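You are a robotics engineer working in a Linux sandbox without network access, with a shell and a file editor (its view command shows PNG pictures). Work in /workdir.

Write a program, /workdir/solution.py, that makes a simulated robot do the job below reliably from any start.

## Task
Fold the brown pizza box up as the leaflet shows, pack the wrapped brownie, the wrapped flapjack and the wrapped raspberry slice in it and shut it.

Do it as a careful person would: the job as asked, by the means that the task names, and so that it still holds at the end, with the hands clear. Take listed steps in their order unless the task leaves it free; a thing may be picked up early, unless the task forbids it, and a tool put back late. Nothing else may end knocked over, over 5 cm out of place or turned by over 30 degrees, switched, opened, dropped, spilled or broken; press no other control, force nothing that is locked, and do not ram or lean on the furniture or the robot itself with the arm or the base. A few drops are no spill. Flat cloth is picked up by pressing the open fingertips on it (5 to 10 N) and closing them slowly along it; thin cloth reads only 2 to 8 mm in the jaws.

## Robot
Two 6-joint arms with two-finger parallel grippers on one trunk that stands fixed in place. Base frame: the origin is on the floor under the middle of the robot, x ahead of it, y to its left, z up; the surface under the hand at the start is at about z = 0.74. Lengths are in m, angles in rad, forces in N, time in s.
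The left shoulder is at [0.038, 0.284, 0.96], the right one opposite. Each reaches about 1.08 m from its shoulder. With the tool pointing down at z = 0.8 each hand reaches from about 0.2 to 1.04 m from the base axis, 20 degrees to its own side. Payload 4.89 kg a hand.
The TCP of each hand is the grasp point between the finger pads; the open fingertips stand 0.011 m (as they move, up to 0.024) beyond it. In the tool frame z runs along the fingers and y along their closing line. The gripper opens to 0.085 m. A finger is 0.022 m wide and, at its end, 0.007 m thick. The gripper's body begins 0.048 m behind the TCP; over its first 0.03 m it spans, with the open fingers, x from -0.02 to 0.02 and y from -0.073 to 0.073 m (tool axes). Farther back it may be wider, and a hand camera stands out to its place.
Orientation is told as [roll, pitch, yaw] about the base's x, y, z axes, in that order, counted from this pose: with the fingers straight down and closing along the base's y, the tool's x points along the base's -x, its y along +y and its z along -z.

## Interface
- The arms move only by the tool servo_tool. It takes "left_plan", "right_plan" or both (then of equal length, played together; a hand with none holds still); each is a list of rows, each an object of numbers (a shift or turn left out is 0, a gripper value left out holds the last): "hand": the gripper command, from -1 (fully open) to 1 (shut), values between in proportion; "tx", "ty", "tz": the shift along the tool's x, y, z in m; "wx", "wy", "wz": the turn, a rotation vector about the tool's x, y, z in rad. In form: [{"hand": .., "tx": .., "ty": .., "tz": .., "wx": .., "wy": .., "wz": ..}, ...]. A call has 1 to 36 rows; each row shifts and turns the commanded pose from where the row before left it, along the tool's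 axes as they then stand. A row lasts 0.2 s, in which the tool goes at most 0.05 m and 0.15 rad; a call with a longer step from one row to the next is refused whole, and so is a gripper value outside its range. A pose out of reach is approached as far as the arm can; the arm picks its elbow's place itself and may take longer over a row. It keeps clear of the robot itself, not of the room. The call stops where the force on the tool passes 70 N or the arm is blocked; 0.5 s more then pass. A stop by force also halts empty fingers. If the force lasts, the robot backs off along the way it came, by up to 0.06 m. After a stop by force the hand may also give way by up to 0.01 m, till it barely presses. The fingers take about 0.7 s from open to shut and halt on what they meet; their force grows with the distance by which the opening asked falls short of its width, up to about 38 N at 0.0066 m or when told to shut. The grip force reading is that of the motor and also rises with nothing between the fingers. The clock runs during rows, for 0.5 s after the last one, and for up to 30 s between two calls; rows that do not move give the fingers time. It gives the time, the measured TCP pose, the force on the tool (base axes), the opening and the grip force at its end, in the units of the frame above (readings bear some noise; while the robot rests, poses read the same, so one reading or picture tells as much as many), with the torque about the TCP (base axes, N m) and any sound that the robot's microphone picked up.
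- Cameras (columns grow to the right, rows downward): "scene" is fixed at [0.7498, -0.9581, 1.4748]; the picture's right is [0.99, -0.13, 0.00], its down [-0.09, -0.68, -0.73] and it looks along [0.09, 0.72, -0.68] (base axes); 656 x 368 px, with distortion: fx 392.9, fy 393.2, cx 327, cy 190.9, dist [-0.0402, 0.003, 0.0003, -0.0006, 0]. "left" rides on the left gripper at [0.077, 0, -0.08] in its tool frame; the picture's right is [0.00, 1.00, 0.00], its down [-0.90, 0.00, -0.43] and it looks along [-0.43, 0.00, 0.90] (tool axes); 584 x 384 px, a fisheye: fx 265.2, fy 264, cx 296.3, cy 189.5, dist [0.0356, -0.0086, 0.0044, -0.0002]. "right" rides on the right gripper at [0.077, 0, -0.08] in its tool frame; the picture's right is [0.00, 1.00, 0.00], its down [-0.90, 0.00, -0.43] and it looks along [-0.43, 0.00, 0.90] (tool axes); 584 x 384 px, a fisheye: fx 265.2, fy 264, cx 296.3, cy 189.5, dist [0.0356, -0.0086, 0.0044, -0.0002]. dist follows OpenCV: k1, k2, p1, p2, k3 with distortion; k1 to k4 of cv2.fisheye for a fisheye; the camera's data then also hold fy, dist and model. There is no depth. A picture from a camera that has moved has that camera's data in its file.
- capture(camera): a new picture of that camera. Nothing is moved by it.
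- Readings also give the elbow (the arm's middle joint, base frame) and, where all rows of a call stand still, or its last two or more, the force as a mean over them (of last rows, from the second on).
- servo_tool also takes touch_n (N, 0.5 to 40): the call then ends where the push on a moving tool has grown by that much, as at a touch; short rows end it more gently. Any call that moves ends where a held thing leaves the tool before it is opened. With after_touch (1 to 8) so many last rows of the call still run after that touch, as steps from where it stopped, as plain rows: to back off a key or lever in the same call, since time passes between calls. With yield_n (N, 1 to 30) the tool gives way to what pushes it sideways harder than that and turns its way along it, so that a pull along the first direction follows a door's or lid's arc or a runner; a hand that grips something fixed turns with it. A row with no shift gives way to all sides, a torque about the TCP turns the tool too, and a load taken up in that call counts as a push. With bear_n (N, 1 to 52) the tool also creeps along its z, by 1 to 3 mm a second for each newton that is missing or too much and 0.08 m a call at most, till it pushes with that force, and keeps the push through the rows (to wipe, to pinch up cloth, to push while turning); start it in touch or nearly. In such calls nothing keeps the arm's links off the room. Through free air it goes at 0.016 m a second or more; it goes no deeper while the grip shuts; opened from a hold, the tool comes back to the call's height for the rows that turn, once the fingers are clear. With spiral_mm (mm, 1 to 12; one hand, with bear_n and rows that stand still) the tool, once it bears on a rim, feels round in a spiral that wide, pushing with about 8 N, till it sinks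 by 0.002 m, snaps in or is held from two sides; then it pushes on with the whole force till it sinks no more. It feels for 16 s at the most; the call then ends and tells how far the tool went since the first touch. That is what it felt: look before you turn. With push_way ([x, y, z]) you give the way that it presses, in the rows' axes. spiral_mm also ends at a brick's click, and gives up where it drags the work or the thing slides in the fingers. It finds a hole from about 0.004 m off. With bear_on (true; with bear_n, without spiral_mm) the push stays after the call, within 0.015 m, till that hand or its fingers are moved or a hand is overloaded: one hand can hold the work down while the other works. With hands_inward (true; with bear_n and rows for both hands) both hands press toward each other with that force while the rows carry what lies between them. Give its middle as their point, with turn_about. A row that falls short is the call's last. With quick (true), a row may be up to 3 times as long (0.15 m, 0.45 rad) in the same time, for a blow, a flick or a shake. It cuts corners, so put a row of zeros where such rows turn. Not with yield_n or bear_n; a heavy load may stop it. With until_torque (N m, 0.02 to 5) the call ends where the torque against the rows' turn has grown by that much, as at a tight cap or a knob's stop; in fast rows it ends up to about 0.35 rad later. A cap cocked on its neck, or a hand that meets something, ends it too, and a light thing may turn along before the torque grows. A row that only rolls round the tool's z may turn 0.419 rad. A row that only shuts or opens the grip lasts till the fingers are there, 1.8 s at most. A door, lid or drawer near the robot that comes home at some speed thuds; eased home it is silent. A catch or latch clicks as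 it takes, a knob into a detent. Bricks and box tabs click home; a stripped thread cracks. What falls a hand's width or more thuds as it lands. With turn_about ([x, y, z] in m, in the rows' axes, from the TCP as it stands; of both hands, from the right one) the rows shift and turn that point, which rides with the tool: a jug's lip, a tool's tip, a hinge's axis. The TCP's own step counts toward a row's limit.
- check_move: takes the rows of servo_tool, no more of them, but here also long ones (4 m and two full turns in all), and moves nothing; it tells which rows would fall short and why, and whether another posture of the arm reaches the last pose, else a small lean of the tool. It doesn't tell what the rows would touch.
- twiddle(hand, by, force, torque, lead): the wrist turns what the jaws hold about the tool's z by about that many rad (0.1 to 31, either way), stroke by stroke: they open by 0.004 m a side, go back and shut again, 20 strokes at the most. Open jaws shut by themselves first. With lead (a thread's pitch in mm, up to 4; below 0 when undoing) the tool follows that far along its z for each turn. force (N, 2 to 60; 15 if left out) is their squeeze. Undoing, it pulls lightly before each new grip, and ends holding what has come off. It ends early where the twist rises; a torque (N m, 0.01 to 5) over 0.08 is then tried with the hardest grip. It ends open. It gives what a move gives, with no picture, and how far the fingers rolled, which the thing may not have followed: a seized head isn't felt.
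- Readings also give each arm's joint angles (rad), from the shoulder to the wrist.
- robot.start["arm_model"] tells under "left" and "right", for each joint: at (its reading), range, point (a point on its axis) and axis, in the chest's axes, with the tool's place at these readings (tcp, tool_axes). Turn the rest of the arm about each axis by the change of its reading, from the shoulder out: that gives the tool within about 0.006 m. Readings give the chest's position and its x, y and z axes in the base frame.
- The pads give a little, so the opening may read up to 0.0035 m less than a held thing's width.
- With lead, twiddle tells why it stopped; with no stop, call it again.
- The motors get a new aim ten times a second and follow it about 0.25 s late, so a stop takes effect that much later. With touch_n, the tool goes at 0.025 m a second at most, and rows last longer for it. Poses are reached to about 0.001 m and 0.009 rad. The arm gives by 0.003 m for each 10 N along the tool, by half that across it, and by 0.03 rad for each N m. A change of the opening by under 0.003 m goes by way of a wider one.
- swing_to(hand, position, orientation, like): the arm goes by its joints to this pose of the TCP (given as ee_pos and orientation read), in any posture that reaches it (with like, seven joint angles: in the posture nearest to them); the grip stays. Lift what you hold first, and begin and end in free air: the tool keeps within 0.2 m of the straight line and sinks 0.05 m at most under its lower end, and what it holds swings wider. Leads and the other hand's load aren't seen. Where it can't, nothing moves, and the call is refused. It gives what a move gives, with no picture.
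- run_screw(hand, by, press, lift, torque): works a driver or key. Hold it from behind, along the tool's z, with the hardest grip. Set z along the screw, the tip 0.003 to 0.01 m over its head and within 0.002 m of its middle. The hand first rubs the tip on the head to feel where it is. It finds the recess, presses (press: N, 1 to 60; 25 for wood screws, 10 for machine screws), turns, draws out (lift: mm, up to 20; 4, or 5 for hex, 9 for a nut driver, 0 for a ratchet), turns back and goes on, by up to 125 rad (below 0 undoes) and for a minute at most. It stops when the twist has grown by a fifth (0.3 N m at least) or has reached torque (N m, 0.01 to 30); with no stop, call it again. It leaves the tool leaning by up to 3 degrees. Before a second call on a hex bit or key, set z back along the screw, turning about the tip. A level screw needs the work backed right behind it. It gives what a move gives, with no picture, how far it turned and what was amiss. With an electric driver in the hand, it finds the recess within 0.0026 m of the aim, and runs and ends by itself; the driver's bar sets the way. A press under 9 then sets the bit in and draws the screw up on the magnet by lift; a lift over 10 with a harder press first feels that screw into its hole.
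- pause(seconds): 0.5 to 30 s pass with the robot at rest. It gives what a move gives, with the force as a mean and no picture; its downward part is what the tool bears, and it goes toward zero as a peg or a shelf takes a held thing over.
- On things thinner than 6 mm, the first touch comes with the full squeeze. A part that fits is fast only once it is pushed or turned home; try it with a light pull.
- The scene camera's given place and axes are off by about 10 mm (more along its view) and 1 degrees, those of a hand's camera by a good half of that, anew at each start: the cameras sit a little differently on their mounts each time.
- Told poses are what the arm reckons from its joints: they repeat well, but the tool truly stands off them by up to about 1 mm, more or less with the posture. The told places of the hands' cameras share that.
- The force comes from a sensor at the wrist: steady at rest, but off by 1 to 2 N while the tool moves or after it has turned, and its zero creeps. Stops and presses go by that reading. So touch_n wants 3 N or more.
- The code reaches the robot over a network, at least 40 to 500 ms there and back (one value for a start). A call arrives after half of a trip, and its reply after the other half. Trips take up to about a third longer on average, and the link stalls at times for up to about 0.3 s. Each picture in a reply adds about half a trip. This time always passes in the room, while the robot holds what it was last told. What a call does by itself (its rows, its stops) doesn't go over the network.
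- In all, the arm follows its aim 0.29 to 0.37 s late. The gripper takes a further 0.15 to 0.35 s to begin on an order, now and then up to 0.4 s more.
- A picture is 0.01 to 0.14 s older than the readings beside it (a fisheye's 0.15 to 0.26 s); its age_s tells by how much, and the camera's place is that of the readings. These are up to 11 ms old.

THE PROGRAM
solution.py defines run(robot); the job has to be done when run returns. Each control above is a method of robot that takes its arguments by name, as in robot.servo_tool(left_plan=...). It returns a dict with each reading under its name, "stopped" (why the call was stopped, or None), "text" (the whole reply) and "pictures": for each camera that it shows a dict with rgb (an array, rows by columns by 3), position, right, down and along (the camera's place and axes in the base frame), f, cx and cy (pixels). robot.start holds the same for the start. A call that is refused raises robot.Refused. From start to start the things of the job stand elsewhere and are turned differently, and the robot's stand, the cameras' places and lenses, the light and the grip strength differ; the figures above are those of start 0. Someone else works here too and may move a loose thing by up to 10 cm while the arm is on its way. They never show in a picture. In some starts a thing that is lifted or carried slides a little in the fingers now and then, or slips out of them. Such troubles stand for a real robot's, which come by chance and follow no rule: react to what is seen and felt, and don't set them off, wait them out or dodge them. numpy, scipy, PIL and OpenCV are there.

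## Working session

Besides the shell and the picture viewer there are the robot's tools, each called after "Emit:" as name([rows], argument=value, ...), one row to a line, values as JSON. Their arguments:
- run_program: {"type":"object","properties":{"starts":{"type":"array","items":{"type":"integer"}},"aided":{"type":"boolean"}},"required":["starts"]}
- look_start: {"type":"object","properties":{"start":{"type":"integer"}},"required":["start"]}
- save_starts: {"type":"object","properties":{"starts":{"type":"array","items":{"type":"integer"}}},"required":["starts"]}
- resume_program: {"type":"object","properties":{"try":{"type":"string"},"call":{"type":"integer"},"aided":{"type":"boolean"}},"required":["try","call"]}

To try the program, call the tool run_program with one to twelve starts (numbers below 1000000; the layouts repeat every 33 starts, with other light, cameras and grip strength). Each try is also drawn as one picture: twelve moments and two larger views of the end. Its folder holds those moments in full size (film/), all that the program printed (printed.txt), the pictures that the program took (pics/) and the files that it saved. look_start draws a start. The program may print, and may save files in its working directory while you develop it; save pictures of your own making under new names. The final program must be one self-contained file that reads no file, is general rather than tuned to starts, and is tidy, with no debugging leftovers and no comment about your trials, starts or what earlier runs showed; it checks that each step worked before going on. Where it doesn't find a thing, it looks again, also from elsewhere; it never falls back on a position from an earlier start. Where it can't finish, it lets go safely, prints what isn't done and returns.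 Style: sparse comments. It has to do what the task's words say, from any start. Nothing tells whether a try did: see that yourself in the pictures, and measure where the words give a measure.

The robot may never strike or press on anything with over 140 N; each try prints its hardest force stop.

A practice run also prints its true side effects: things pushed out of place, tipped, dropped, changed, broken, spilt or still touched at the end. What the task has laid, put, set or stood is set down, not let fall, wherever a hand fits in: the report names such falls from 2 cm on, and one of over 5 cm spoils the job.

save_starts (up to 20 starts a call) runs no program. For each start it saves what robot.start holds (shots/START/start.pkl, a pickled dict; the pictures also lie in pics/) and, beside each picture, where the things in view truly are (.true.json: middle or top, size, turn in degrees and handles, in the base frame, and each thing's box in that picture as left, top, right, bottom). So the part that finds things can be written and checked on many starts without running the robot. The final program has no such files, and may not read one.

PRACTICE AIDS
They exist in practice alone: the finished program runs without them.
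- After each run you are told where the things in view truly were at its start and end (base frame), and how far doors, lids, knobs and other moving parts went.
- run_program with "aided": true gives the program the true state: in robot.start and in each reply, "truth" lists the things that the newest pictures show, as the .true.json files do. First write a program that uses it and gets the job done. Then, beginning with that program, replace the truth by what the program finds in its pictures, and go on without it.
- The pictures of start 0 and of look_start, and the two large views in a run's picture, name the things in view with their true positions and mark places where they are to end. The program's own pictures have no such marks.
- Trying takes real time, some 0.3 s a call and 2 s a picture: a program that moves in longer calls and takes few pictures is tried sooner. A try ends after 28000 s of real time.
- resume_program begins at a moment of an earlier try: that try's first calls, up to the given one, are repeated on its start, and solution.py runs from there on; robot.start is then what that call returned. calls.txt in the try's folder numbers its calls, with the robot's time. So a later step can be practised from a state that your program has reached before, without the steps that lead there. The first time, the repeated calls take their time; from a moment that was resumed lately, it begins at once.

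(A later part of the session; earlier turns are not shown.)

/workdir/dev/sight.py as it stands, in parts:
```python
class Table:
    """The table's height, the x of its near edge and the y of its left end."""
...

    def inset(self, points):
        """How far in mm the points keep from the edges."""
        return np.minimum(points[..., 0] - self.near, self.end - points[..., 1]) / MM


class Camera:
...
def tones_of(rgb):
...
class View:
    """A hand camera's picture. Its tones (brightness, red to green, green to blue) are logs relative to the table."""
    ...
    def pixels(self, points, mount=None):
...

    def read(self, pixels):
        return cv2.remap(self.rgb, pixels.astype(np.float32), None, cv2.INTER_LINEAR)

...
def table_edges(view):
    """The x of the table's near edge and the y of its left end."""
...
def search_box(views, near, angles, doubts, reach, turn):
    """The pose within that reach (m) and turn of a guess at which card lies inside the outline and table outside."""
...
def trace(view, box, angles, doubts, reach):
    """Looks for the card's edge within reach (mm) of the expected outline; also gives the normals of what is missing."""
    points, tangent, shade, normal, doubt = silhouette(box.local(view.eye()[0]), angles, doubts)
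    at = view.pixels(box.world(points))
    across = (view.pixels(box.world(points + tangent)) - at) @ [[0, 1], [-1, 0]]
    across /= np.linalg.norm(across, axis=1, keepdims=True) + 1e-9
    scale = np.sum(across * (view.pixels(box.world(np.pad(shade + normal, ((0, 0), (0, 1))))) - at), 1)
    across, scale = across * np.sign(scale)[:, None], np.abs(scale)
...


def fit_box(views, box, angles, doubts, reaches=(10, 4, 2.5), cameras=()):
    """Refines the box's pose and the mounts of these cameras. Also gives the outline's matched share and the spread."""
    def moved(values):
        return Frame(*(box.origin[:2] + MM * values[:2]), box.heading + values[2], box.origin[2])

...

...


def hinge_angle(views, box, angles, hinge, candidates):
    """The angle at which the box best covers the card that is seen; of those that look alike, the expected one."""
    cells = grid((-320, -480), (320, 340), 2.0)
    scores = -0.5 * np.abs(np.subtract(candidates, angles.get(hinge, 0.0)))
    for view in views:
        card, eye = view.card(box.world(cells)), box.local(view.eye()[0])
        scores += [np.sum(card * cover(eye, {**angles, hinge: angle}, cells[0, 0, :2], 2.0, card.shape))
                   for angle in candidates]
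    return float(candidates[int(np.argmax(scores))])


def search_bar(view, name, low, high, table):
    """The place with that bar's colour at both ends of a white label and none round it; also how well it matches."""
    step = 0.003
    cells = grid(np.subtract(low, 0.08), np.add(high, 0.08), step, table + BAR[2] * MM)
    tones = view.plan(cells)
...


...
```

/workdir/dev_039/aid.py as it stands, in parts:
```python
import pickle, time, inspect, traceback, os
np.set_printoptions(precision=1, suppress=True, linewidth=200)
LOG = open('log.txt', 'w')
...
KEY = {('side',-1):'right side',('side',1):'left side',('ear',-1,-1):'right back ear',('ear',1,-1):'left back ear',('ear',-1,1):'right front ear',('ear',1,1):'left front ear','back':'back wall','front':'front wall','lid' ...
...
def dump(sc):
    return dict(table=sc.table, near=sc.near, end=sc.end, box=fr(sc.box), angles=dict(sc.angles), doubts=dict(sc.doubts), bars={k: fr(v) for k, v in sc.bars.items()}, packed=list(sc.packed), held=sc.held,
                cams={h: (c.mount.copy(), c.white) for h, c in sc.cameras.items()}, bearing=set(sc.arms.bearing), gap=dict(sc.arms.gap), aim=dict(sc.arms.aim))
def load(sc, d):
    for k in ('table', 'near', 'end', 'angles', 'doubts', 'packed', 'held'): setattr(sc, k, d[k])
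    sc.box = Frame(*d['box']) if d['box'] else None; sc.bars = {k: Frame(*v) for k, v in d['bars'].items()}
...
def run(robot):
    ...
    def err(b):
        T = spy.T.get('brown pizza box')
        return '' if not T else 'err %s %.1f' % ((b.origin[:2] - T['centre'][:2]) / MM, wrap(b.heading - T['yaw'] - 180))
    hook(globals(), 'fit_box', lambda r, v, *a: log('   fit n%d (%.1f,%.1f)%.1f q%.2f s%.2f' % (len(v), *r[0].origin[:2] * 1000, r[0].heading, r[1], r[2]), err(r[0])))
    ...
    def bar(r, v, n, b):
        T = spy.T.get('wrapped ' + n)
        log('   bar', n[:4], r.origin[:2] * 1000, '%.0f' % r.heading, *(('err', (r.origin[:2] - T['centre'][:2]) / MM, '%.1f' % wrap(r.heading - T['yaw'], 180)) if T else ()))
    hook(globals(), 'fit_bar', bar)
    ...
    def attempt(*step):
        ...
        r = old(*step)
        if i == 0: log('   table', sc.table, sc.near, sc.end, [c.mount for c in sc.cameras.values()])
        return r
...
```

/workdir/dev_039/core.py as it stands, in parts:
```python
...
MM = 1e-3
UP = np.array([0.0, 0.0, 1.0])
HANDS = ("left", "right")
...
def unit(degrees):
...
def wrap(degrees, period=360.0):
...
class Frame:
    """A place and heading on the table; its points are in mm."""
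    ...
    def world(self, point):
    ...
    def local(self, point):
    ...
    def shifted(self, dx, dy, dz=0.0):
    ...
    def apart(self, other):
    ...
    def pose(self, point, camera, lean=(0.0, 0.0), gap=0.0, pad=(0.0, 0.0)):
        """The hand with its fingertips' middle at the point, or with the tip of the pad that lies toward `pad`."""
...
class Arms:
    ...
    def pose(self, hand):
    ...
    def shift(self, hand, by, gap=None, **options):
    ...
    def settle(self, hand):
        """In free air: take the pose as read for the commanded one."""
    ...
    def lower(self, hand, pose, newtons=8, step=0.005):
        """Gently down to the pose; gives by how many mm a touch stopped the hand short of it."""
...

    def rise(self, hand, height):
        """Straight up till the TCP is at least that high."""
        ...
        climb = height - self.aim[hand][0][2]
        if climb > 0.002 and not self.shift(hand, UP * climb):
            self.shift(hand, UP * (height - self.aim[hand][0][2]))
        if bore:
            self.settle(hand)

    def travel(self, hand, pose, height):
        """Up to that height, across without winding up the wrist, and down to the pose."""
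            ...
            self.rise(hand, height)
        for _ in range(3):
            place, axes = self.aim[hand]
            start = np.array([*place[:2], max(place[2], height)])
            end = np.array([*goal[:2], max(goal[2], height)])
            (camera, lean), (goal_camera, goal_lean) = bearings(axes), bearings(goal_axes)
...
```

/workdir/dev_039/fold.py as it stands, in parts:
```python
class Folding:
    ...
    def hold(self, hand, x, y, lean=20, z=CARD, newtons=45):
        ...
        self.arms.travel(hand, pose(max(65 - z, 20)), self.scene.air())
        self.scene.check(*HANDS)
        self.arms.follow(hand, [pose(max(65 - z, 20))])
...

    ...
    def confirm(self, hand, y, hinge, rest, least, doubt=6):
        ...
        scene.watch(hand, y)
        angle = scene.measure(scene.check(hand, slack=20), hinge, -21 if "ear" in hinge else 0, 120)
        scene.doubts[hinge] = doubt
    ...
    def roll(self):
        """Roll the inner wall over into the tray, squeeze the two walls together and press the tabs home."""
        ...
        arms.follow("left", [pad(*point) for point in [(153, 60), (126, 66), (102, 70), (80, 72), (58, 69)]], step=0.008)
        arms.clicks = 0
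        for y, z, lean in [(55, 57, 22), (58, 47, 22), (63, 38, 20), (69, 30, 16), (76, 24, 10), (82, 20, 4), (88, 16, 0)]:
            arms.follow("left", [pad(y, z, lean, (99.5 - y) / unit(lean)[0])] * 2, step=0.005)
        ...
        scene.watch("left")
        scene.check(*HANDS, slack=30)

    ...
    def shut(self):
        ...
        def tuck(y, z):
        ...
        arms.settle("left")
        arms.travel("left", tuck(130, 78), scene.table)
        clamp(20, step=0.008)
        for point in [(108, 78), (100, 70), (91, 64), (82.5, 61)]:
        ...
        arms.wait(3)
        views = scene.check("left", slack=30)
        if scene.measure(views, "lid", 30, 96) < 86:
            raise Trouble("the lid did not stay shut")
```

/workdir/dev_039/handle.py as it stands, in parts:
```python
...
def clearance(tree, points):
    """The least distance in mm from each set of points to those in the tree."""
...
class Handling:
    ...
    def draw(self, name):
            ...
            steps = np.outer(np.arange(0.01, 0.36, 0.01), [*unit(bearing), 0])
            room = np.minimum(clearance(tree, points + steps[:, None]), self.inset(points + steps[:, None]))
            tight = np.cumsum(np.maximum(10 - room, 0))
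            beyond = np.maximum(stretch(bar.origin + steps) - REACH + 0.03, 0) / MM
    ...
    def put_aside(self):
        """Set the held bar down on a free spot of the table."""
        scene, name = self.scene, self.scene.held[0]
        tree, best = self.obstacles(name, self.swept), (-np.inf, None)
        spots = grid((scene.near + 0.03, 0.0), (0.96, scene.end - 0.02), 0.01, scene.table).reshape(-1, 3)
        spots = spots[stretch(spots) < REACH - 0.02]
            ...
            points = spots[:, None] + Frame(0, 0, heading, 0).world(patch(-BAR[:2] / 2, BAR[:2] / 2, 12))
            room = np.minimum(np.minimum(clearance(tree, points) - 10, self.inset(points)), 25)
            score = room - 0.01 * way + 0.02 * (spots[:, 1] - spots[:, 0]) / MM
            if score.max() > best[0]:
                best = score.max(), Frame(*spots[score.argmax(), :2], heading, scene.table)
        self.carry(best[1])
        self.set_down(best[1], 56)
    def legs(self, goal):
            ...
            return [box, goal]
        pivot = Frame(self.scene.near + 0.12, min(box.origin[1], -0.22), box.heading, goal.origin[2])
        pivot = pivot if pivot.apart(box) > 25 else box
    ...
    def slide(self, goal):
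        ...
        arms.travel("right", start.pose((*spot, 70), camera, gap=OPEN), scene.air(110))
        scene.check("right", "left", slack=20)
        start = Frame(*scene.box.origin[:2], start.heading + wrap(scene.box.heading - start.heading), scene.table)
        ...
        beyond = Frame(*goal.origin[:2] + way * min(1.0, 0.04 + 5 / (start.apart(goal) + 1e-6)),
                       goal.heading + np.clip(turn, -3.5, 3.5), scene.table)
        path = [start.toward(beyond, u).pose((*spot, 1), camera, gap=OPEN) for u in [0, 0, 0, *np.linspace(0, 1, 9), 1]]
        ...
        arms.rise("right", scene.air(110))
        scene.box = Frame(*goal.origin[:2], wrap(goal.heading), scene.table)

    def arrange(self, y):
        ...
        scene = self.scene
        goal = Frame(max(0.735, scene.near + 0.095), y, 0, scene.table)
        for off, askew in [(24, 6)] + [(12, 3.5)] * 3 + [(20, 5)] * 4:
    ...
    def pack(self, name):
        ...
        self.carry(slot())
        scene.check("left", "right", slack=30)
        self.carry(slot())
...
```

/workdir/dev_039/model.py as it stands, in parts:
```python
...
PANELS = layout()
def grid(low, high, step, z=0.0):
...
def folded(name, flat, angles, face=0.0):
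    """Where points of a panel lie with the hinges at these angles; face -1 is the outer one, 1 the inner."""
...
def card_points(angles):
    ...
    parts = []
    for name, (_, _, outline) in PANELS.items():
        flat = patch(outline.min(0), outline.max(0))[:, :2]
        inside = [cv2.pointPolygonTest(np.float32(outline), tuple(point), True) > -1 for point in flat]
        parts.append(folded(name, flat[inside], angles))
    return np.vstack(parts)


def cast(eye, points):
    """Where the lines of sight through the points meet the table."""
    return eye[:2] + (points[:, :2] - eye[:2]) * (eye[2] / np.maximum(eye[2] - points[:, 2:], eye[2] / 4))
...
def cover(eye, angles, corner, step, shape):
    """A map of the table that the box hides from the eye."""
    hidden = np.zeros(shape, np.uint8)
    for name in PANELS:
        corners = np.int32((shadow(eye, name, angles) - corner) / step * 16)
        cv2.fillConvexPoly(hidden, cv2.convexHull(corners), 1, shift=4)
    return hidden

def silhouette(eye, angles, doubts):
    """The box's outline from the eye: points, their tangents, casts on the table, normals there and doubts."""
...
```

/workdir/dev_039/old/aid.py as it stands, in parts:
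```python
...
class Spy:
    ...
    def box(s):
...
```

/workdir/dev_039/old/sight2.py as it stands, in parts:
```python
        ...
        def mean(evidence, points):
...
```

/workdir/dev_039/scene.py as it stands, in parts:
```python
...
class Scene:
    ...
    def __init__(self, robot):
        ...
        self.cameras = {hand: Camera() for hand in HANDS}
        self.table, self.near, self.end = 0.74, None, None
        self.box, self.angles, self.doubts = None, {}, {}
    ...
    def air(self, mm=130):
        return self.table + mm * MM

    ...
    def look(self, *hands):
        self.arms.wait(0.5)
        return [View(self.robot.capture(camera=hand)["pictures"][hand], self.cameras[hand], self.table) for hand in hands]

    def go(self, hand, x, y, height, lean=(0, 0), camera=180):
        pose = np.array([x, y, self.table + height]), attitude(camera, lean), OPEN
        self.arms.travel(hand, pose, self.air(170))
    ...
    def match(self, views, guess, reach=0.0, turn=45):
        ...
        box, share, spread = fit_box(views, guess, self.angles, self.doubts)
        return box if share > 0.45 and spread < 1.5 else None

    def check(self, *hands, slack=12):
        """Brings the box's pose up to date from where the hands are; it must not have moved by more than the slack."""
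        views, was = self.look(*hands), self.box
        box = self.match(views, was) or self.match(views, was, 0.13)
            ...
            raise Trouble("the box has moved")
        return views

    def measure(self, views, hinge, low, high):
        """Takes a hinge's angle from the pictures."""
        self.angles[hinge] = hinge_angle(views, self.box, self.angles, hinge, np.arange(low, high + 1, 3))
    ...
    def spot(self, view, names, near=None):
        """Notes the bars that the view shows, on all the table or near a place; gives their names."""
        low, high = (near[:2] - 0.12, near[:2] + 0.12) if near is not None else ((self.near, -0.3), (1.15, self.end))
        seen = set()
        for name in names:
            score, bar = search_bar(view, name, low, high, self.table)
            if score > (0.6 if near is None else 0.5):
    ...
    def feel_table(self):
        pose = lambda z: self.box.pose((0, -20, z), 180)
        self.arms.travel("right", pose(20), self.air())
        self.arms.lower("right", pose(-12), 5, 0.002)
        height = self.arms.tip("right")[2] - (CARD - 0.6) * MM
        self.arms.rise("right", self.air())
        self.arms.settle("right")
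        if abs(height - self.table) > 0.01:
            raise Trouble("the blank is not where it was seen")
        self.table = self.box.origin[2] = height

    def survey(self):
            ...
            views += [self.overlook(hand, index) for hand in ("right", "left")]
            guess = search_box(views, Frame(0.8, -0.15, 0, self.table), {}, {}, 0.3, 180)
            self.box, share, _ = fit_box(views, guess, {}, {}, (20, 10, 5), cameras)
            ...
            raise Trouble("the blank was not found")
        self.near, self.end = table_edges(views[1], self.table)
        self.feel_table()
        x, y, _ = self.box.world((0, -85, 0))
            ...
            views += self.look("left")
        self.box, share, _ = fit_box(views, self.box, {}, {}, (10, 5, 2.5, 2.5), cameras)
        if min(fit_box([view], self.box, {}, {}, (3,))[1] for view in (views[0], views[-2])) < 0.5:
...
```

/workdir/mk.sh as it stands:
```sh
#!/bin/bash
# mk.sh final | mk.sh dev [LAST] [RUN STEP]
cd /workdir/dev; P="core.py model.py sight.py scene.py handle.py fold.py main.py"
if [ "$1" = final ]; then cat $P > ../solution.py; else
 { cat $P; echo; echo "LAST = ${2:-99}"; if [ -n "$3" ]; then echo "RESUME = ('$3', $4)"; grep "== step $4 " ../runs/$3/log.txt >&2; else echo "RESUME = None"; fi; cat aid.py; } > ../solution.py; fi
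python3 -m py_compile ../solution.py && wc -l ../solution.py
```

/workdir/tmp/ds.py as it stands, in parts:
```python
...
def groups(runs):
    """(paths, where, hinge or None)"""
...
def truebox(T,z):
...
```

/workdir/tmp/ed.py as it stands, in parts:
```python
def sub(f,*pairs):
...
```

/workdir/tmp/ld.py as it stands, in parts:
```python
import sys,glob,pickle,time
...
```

View /workdir/tmp/m.png

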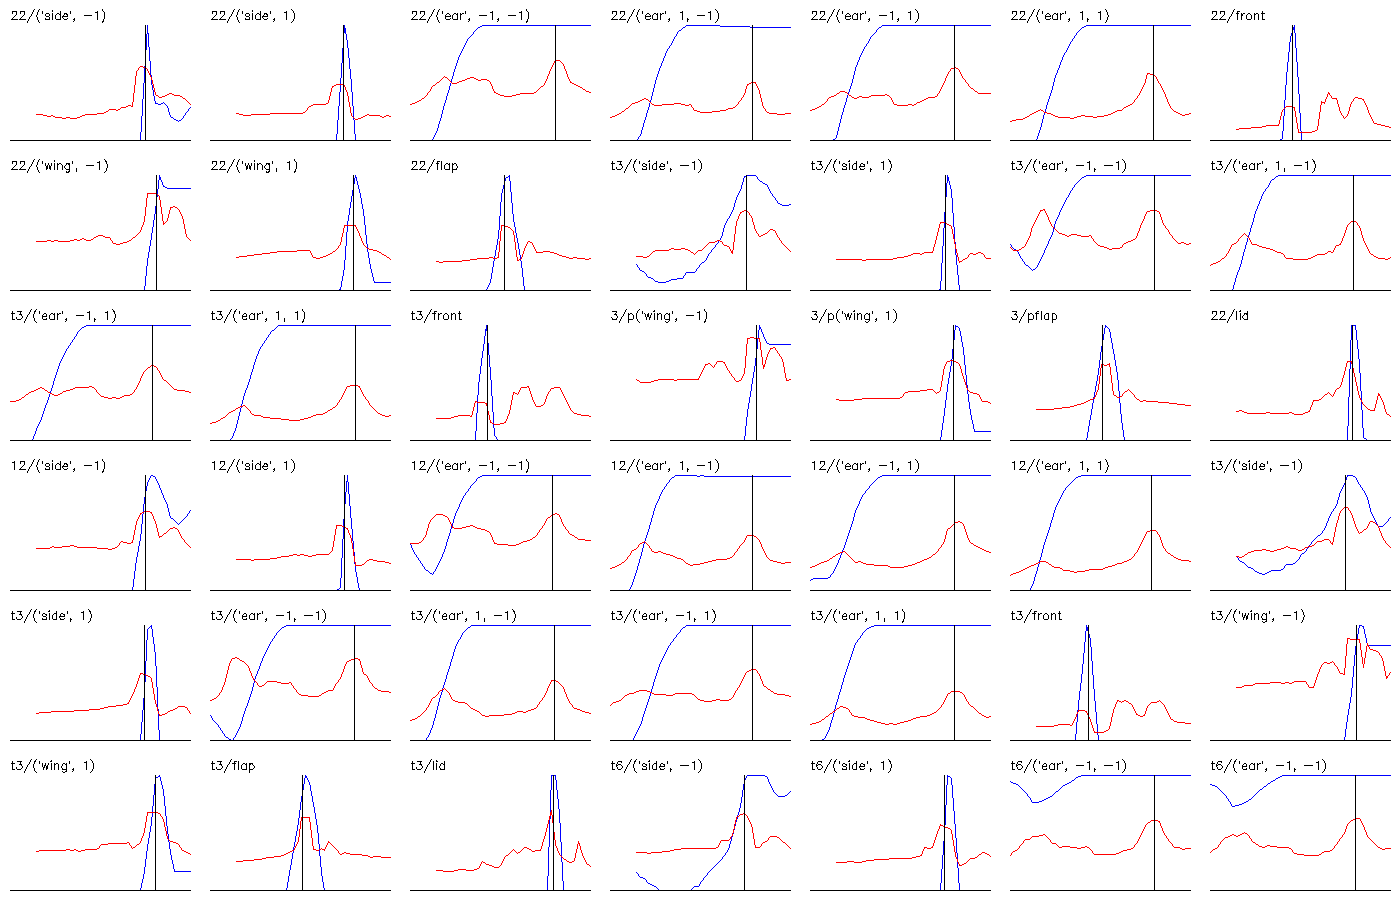

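```bash
cd /workdir && python3 - <<'E'
import sys,re; sys.path.insert(0,'tmp')
from ed import sub
sub('model.py',
('''def silhouette(eye, angles, doubts):''','''def rim(name, step):
    """Points round a panel's outline, and the outline's way at each."""
    outline, flat, way = PANELS[name][2], [], []
    for a, b in zip(outline, np.roll(outline, -1, 0)):
        length = np.linalg.norm(b - a)
        for s in np.arange(4, length - 3, step):
            flat.append(a + (b - a) * s / length)
            way.append((b - a) / length)
    return np.array(flat), np.array(way)


def silhouette(eye, angles, doubts):'''),
('''    for name, (_, _, outline) in PANELS.items():
        flat, way = [], []
        for a, b in zip(outline, np.roll(outline, -1, 0)):
            length = np.linalg.norm(b - a)
            for s in np.arange(4, length - 3, 7):
                flat.append(a + (b - a) * s / length)
                way.append((b - a) / length)
        flat = np.array(flat)
''','''    for name in PANELS:
        flat, way = rim(name, 7)
'''))
sub('sight.py',
('''    def read(self, pixels):''','''    def crossing(self, points, ahead):
        """The pixels of points on an edge, and the way across it there."""
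        at = self.pixels(points)
        across = (self.pixels(ahead) - at) @ [[0, 1], [-1, 0]]
        return at, across / (np.linalg.norm(across, axis=1, keepdims=True) + 1e-9)

    def read(self, pixels):'''),
('''    at = view.pixels(box.world(points))
    across = (view.pixels(box.world(points + tangent)) - at) @ [[0, 1], [-1, 0]]
    across /= np.linalg.norm(across, axis=1, keepdims=True) + 1e-9
''','''    at, across = view.crossing(box.world(points), box.world(points + tangent))
'''),
('''"""Looks for the card's edge within reach (mm) of the expected outline; also gives the normals of what is missing."""''','''"""Looks for the card's edge within reach (mm) of the expected outline; also gives the normals where none is."""'''),
('''Also gives the outline's matched share and the spread."""''','''
    Also gives the matched share of the outline, lengthwise or crosswise, whichever is less, and the pose's spread."""'''),
('cameras. \n','cameras.\n'),
('''def hinge_angle(views, box, angles, hinge, candidates):
    """The angle at which the box best covers the card that is seen; of those that look alike, the expected one."""
    cells = grid((-320, -480), (320, 340), 2.0)
    scores = -0.5 * np.abs(np.subtract(candidates, angles.get(hinge, 0.0)))
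    for view in views:
        card, eye = view.card(box.world(cells)), box.local(view.eye()[0])
        scores += [np.sum(card * cover(eye, {**angles, hinge: angle}, cells[0, 0, :2], 2.0, card.shape))
                   for angle in candidates]
    return float(candidates[int(np.argmax(scores))])
''','''def hinge_angle(view, box, angles, hinge, candidates):
    """The angle at which the box best covers the card that is seen, and that panel's rim shows."""
    cells, (flat, way) = grid((-320, -480), (320, 340), 2.0), rim(hinge, 3)
    card, eye = view.card(box.world(cells)), box.local(view.eye()[0])

    def score(angle):
        tried = {**angles, hinge: angle}
        at, across = view.crossing(*(box.world(folded(hinge, points, tried)) for points in (flat, flat + way)))
        light = tones_of(view.read(at[:, None] + np.arange(-6, 7)[:, None] * across[:, None]))[..., 0]
        contrast = np.minimum(np.abs(light[:, 4:-2] - light[:, 2:-4]).max(1), 0.4) * (light[:, ::12].min(1) > -1.5)
        covered = np.sum(card * cover(eye, tried, cells[0, 0, :2], 2.0, card.shape))
        return covered + 1500 * contrast.mean() - 0.5 * abs(angle - angles.get(hinge, 0.0))

    return float(max(candidates, key=score))
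'''),
('def search_bar(view, name, low, high, table):','def search_bar(view, name, low, high):'),
('    step = 0.003\n','    step, table = 0.003, view.table.height\n'),
)
sub('scene.py',
("self.table, self.near, self.end = 0.74, None, None","self.table = Table()"),
("return self.table + mm * MM","return self.table.height + mm * MM"),
("return [View(self.robot.capture(camera=hand)[\"pictures\"][hand], self.cameras[hand], self.table) for hand in hands]",
 "pictures = [self.robot.capture(camera=hand)[\"pictures\"][hand] for hand in hands]\n        return [View(picture, self.cameras[hand], self.table) for hand, picture in zip(hands, pictures)]"),
("np.array([x, y, self.table + height])","np.array([x, y, self.table.height + height])"),
("share > 0.45 and spread < 1.5","share > 0.55 and spread < 2"),
('''    def check(self, *hands, slack=12):
        """Brings the box's pose up to date from where the hands are; it must not have moved by more than the slack."""
        views, was = self.look(*hands), self.box''','''    def check(self, slack=12, hands=HANDS):
        """Brings the box's pose up to date from where the hands are; it must not have moved by more than the slack."""
        views, was = self.look(*hands), self.box'''),
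('''moved")
        return views

    def measure(self, views,''','''moved")
        return dict(zip(hands, views))

    def measure(self, view,'''),
("hinge_angle(views,","hinge_angle(view,"),
('''        low, high = (near[:2] - 0.12, near[:2] + 0.12) if near is not None else ((self.near, -0.3), (1.15, self.end))
        seen = set()
''','''        whole = (self.table.near, -0.3), (1.15, self.table.end)
        area, seen = whole if near is None else (near[:2] - 0.12, near[:2] + 0.12), set()
'''),
("search_bar(view, name, low, high, self.table)","search_bar(view, name, *area)"),
('''        pose = lambda z: self.box.pose((0, -20, z), 180)
        self.arms.travel("right", pose(20), self.air())
        self.arms.lower("right", pose(-12), 5, 0.002)
''','''        spot = Frame(*self.box.origin[:2], 0, self.table.height)
        self.arms.travel("right", spot.pose((0, 0, 20), 180), self.air())
        self.arms.lower("right", spot.pose((0, 0, -12), 180), 5, 0.002)
'''),
("abs(height - self.table) > 0.01","abs(height - self.table.height) > 0.01"),
("self.table = self.box.origin[2] = height","self.table.height = self.box.origin[2] = height"),
('''            guess = search_box(views, Frame(0.8, -0.15, 0, self.table), {}, {}, 0.3, 180)''','''            self.table.near, self.table.end = table_edges(views[1])
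            guess = search_box(views, Frame(0.8, -0.15, 0, self.table.height), {}, {}, 0.3, 180)'''),
('''        self.near, self.end = table_edges(views[1], self.table)
        self.feel_table()''','''        self.feel_table()'''),
("self.box, share, _ = fit_box(views, self.box, {}, {}, (10, 5, 2.5, 2.5), cameras)","self.box = fit_box(views, self.box, {}, {}, (10, 5, 2.5, 2.5), cameras)[0]"),
("self.near, self.end = table_edges(views[1], self.table)","self.table.near, self.table.end = table_edges(views[1])"),
)
sub('handle.py',
('''    def inset(self, points):
        """How far in mm each set of points keeps from the table's edges."""
        return np.minimum(points[..., 0] - self.scene.near, self.scene.end - points[..., 1]).min(-1) / MM

''',''),
('''            room = np.minimum(clearance(tree, points + steps[:, None]), self.inset(points + steps[:, None]))
''','''            moved = points + steps[:, None]
            room = np.minimum(clearance(tree, moved), scene.table.inset(moved).min(-1))
'''),
('''        scene, name = self.scene, self.scene.held[0]
''','''        table, name = self.scene.table, self.scene.held[0]
'''),
("grid((scene.near + 0.03, 0.0), (0.96, scene.end - 0.02), 0.01, scene.table)","grid((table.near + 0.03, 0.0), (0.96, table.end - 0.02), 0.01, table.height)"),
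("self.inset(points)), 25)","table.inset(points).min(-1)), 25)"),
("heading, scene.table)\n        self.carry","heading, table.height)\n        self.carry"),
("self.scene.near + 0.12","self.scene.table.near + 0.12"),
('scene.check("right", "left", slack=20)','scene.check(20)'),
("scene.table)\n        if arms.lower","start.origin[2])\n        if arms.lower"),
("np.clip(turn, -3.5, 3.5), scene.table)","np.clip(turn, -3.5, 3.5), goal.origin[2])"),
("wrap(goal.heading), scene.table)","wrap(goal.heading), goal.origin[2])"),
("Frame(max(0.735, scene.near + 0.095), y, 0, scene.table)","Frame(max(0.735, scene.table.near + 0.078), y, 0, scene.table.height)"),
('scene.check("left", "right", slack=30)','scene.check(30)'),
)
sub('fold.py',
("scene.check(*HANDS)","scene.check()"),
("scene.measure(scene.check(hand, slack=20), hinge,","scene.measure(scene.check(20)[hand], hinge,"),
("scene.check(*HANDS, slack=30)","scene.check(30)"),
("tuck(130, 78), scene.table)","tuck(130, 78), scene.air(0))"),
('''        views = scene.check("left", slack=30)
        if scene.measure(views, "lid", 30, 96) < 86:''','''        if scene.measure(scene.check(30, ["left"])["left"], "lid", 30, 96) < 86:'''),
("        arms.clicks = 0\n",""),
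)
sub('core.py',
('''        if climb > 0.002 and not self.shift(hand, UP * climb):
            self.shift(hand, UP * (height - self.aim[hand][0][2]))
''','''        if climb > 0.002 and not self.shift(hand, UP * climb):
            self.shift(hand, UP * (height - self.aim[hand][0][2]) + self.relief())
'''),
('''    def rise(self, hand, height):''','''    def relief(self):
        """A step back toward the robot if the last call was at the end of the arm's reach."""
        return np.array([-0.025 * ("out of reach" in self.reply["text"]), 0.0, 0.0])

    def rise(self, hand, height):'''),
('''        for _ in range(3):
            place, axes = self.aim[hand]
            start = np.array([*place[:2], max(place[2], height)])
''','''        back = np.zeros(3)
        for _ in range(3):
            place, axes = self.aim[hand]
            start = np.array([*place[:2], max(place[2], height)]) + back
'''),
('''                break
            self.settle(hand)
''','''                break
            back = self.relief()
            self.settle(hand)
'''))
sub('aid.py',
("dict(table=sc.table, near=sc.near, end=sc.end,","dict(table=sc.table.height, near=sc.table.near, end=sc.table.end,"),
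("for k in ('table', 'near', 'end', 'angles',","sc.table.height, sc.table.near, sc.table.end = d['table'], d['near'], d['end']\n    for k in ('angles',"),
("sc.table, sc.near, sc.end, [c","vars(sc.table), [c"),
("np.set_printoptions(precision=1,","np.set_printoptions(precision=3,"),
("'err %s %.1f' % ((b.origin[:2] - T['centre'][:2]) / MM,","'err %s %.1f' % (np.round((b.origin[:2] - T['centre'][:2]) / MM, 1),"),
("r.origin[:2] * 1000, '%.0f' % r.heading, *(('err', (r.origin[:2] - T['centre'][:2]) / MM,","np.round(r.origin[:2] * 1000), '%.0f' % r.heading, *(('err', np.round((r.origin[:2] - T['centre'][:2]) / MM, 1),"),
)
E
grep -n "scene.table[^.]\|self.table[^.]\|\.near\b" dev/{scene,handle,fold,main}.py; cat > tmp/h2.py <<'E'
exec(open('/workdir/tmp/ds.py').read())
G=[g for g in groups(sorted(glob.glob('/workdir/runs/03[789]*'))) if g[2]]
E=[];N=[]
for g in G:
    v,T,d=ld(g[0][0]); h=g[2]; an=d['angles']; b=fit_box([v],truebox(T,d['table']),an,d['doubts'])[0]
    t=time.time(); E.append((h,hinge_angle(v,b,an,h,np.arange(-21 if 'ear' in h else 0,121,3))-T['brown pizza box '+KEY[h]]['now']))
    o={('side',-1):('side',1),('ear',-1,-1):('ear',1,-1),('ear',-1,1):('ear',1,1),('wing',-1):('wing',1),('wing',1):'flap',('side',1):('ear',-1,-1),('ear',1,1):'front'}.get(h)
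    if o and o not in (('side',1),) or o and ('side',1) not in an: N.append((o,hinge_angle(v,b,{**an,o:85},o,np.arange(-21 if 'ear' in o else 0,121,3))))
print([(str(h),round(e)) for h,e in E if abs(e)>3.5],len(E)); print(N)
E
python3 tmp/h2.py
```

```text
dev/scene.py:14:        self.table = Table()
dev/scene.py:27:        return [View(picture, self.cameras[hand], self.table) for hand, picture in zip(hands, pictures)]
dev/scene.py:70:        whole = (self.table.near, -0.3), (1.15, self.table.end)
dev/scene.py:117:            self.table.near, self.table.end = table_edges(views[1])
dev/scene.py:137:        self.table.near, self.table.end = table_edges(views[1])
dev/handle.py:147:        table, name = self.scene.table, self.scene.held[0]
dev/handle.py:149:        spots = grid((table.near + 0.03, 0.0), (0.96, table.end - 0.02), 0.01, table.height).reshape(-1, 3)
dev/handle.py:167:        pivot = Frame(self.scene.table.near + 0.12, min(box.origin[1], -0.22), box.heading, goal.origin[2])
dev/handle.py:212:        goal = Frame(max(0.735, scene.table.near + 0.078), y, 0, scene.table.height)
[("('ear', 1, 1)", -4), ('flap', 4), ("('side', -1)", 5), ("('ear', -1, 1)", 4), ("('side', 1)", 6)] 44
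[(('side', 1), 0.0), (('ear', -1, -1), -6.0), (('ear', 1, -1), 0.0), (('ear', 1, 1), -3.0), ('front', 3.0), (('wing', 1), 0.0), ('flap', 3.0), (('side', 1), 0.0), (('ear', -1, -1), -12.0), (('ear', 1, -1), -6.0), (('ear', 1, 1), -9.0), ('front', 3.0), (('wing', 1), 0.0), ('flap', 3.0), (('side', 1), 0.0), (('ear', -1, -1), -12.0), (('ear', 1, -1), -3.0), (('ear', 1, 1), -3.0), ('front', 3.0), (('side', 1), 0.0), (('ear', -1, -1), -12.0), (('ear', 1, -1), -3.0), (('ear', 1, 1), -6.0), ('front', 3.0), (('wing', 1), 0.0), ('flap', 6.0), (('side', 1), 0.0), (('ear', -1, -1), -3.0), (('ear', 1, -1), -3.0), (('ear', 1, -1), -6.0), (('ear', 1, 1), -6.0)]
```

```bash
cd /workdir && cat > tmp/q2.py <<'E'
exec(open('/workdir/tmp/ds.py').read())
G=groups(sorted(glob.glob('/workdir/runs/03[789]*')))
G=[g for g in G if len(g[0])==2 and '037_start3' not in g[0][0]]
from multiprocessing import Pool
def one(a):
    i,g=a; rng=np.random.default_rng(i)
    L=[ld(p) for p in g[0]]; V=[l[0] for l in L]; T,d=L[-1][1:]; tb=truebox(T,d['table'])
    s=tb.shifted(*rng.uniform(30,100)*unit(rng.uniform(0,360))); s.heading+=rng.uniform(-25,25)
    b,q,sp=fit_box(V,search_box(V,s,d['angles'],d['doubts'],0.13,45),d['angles'],d['doubts'])
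    return g[0][0][-22:],g[1],round(b.apart(tb)+2*abs(wrap(b.heading-tb.heading))),round(q,2),round(sp,1)
if __name__=='__main__':
    cv2.setNumThreads(1)
    with Pool(2) as p: res=p.map(one,list(enumerate(G)))
    print(len(res)); [print(r) for r in res if r[2]>6 or r[3]<0.6]
E
time OMP_NUM_THREADS=1 python3 tmp/q2.py; ./mk.sh dev; grep -E "^==|^!!" runs/039_start3/log.txt | cut -c1-100;  grep -E "slide.bear|draw|find_box" runs/039_start3/log.txt | grep -E "box=|bear" | cut -c1-170
```

```text
89
('uns/039_start12/p308_l', 'hold.check.look', 25, np.float64(0.17), np.float64(0.7))
('uns/039_start12/p323_l', 'pry.check.look', 22, np.float64(0.17), np.float64(3.7))
('uns/039_start12/p376_l', 'pry.check.look', 223, np.float64(0.06), np.float64(1.8))
1388 ../solution.py
== step 0 find the blank () call 0 real 0
== step 1 find the bars (['brownie', 'flapjack', 'raspberry slice'],) call 35 real 53
== step 2 fold the sides up (-1,) call 38 real 60
== step 3 fold the sides up (1,) call 91 real 163
== step 4 turn the ears in (-1, -1) call 117 real 226
== step 5 turn the ears in (1, -1) call 127 real 259
== step 6 turn the ears in (-1, 1) call 137 real 293
== step 7 turn the ears in (1, 1) call 159 real 341
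== step 8 fold the front wall up () call 169 real 370
== step 9 lock the inner wall () call 191 real 420
== step 10 fold the wings up (-1,) call 225 real 478
== step 11 fold the wings up (1,) call 271 real 571
== step 12 fold the flap up () call 298 real 625
== step 13 pack the brownie ('brownie',) call 325 real 677
== step 14 pack the flapjack ('flapjack',) call 350 real 715
== step 15 pack the raspberry slice ('raspberry slice',) call 380 real 758
== step 16 raise the lid () call 410 real 801
== step 17 bend the lid over () call 427 real 848
== step 18 shut the lid () call 433 real 878
!! The box is folded, packed and shut.
#57 108s arrange.slide.bear R(-52.0,37.6,-1.3) F(4,-5,18) w88 box=(736,-73,741)3/t0
#233 488s arrange.slide.bear R(-8.5,49.9,-0.9) F(0,-9,22) w88 box=(737,-4,741)1/t0
#355 718s pick.draw.bear L(180.8,334.8,28.7) F(3,-5,11) w0 flap=(910,311,751)-90/t0
#385 771s pick.draw.bear L(136.3,135.9,24.3) F(4,-2,9) w0 rasp=(864,142,751)160/t0
real	0m25.701s
user	0m47.316s
sys	0m0.489s
```

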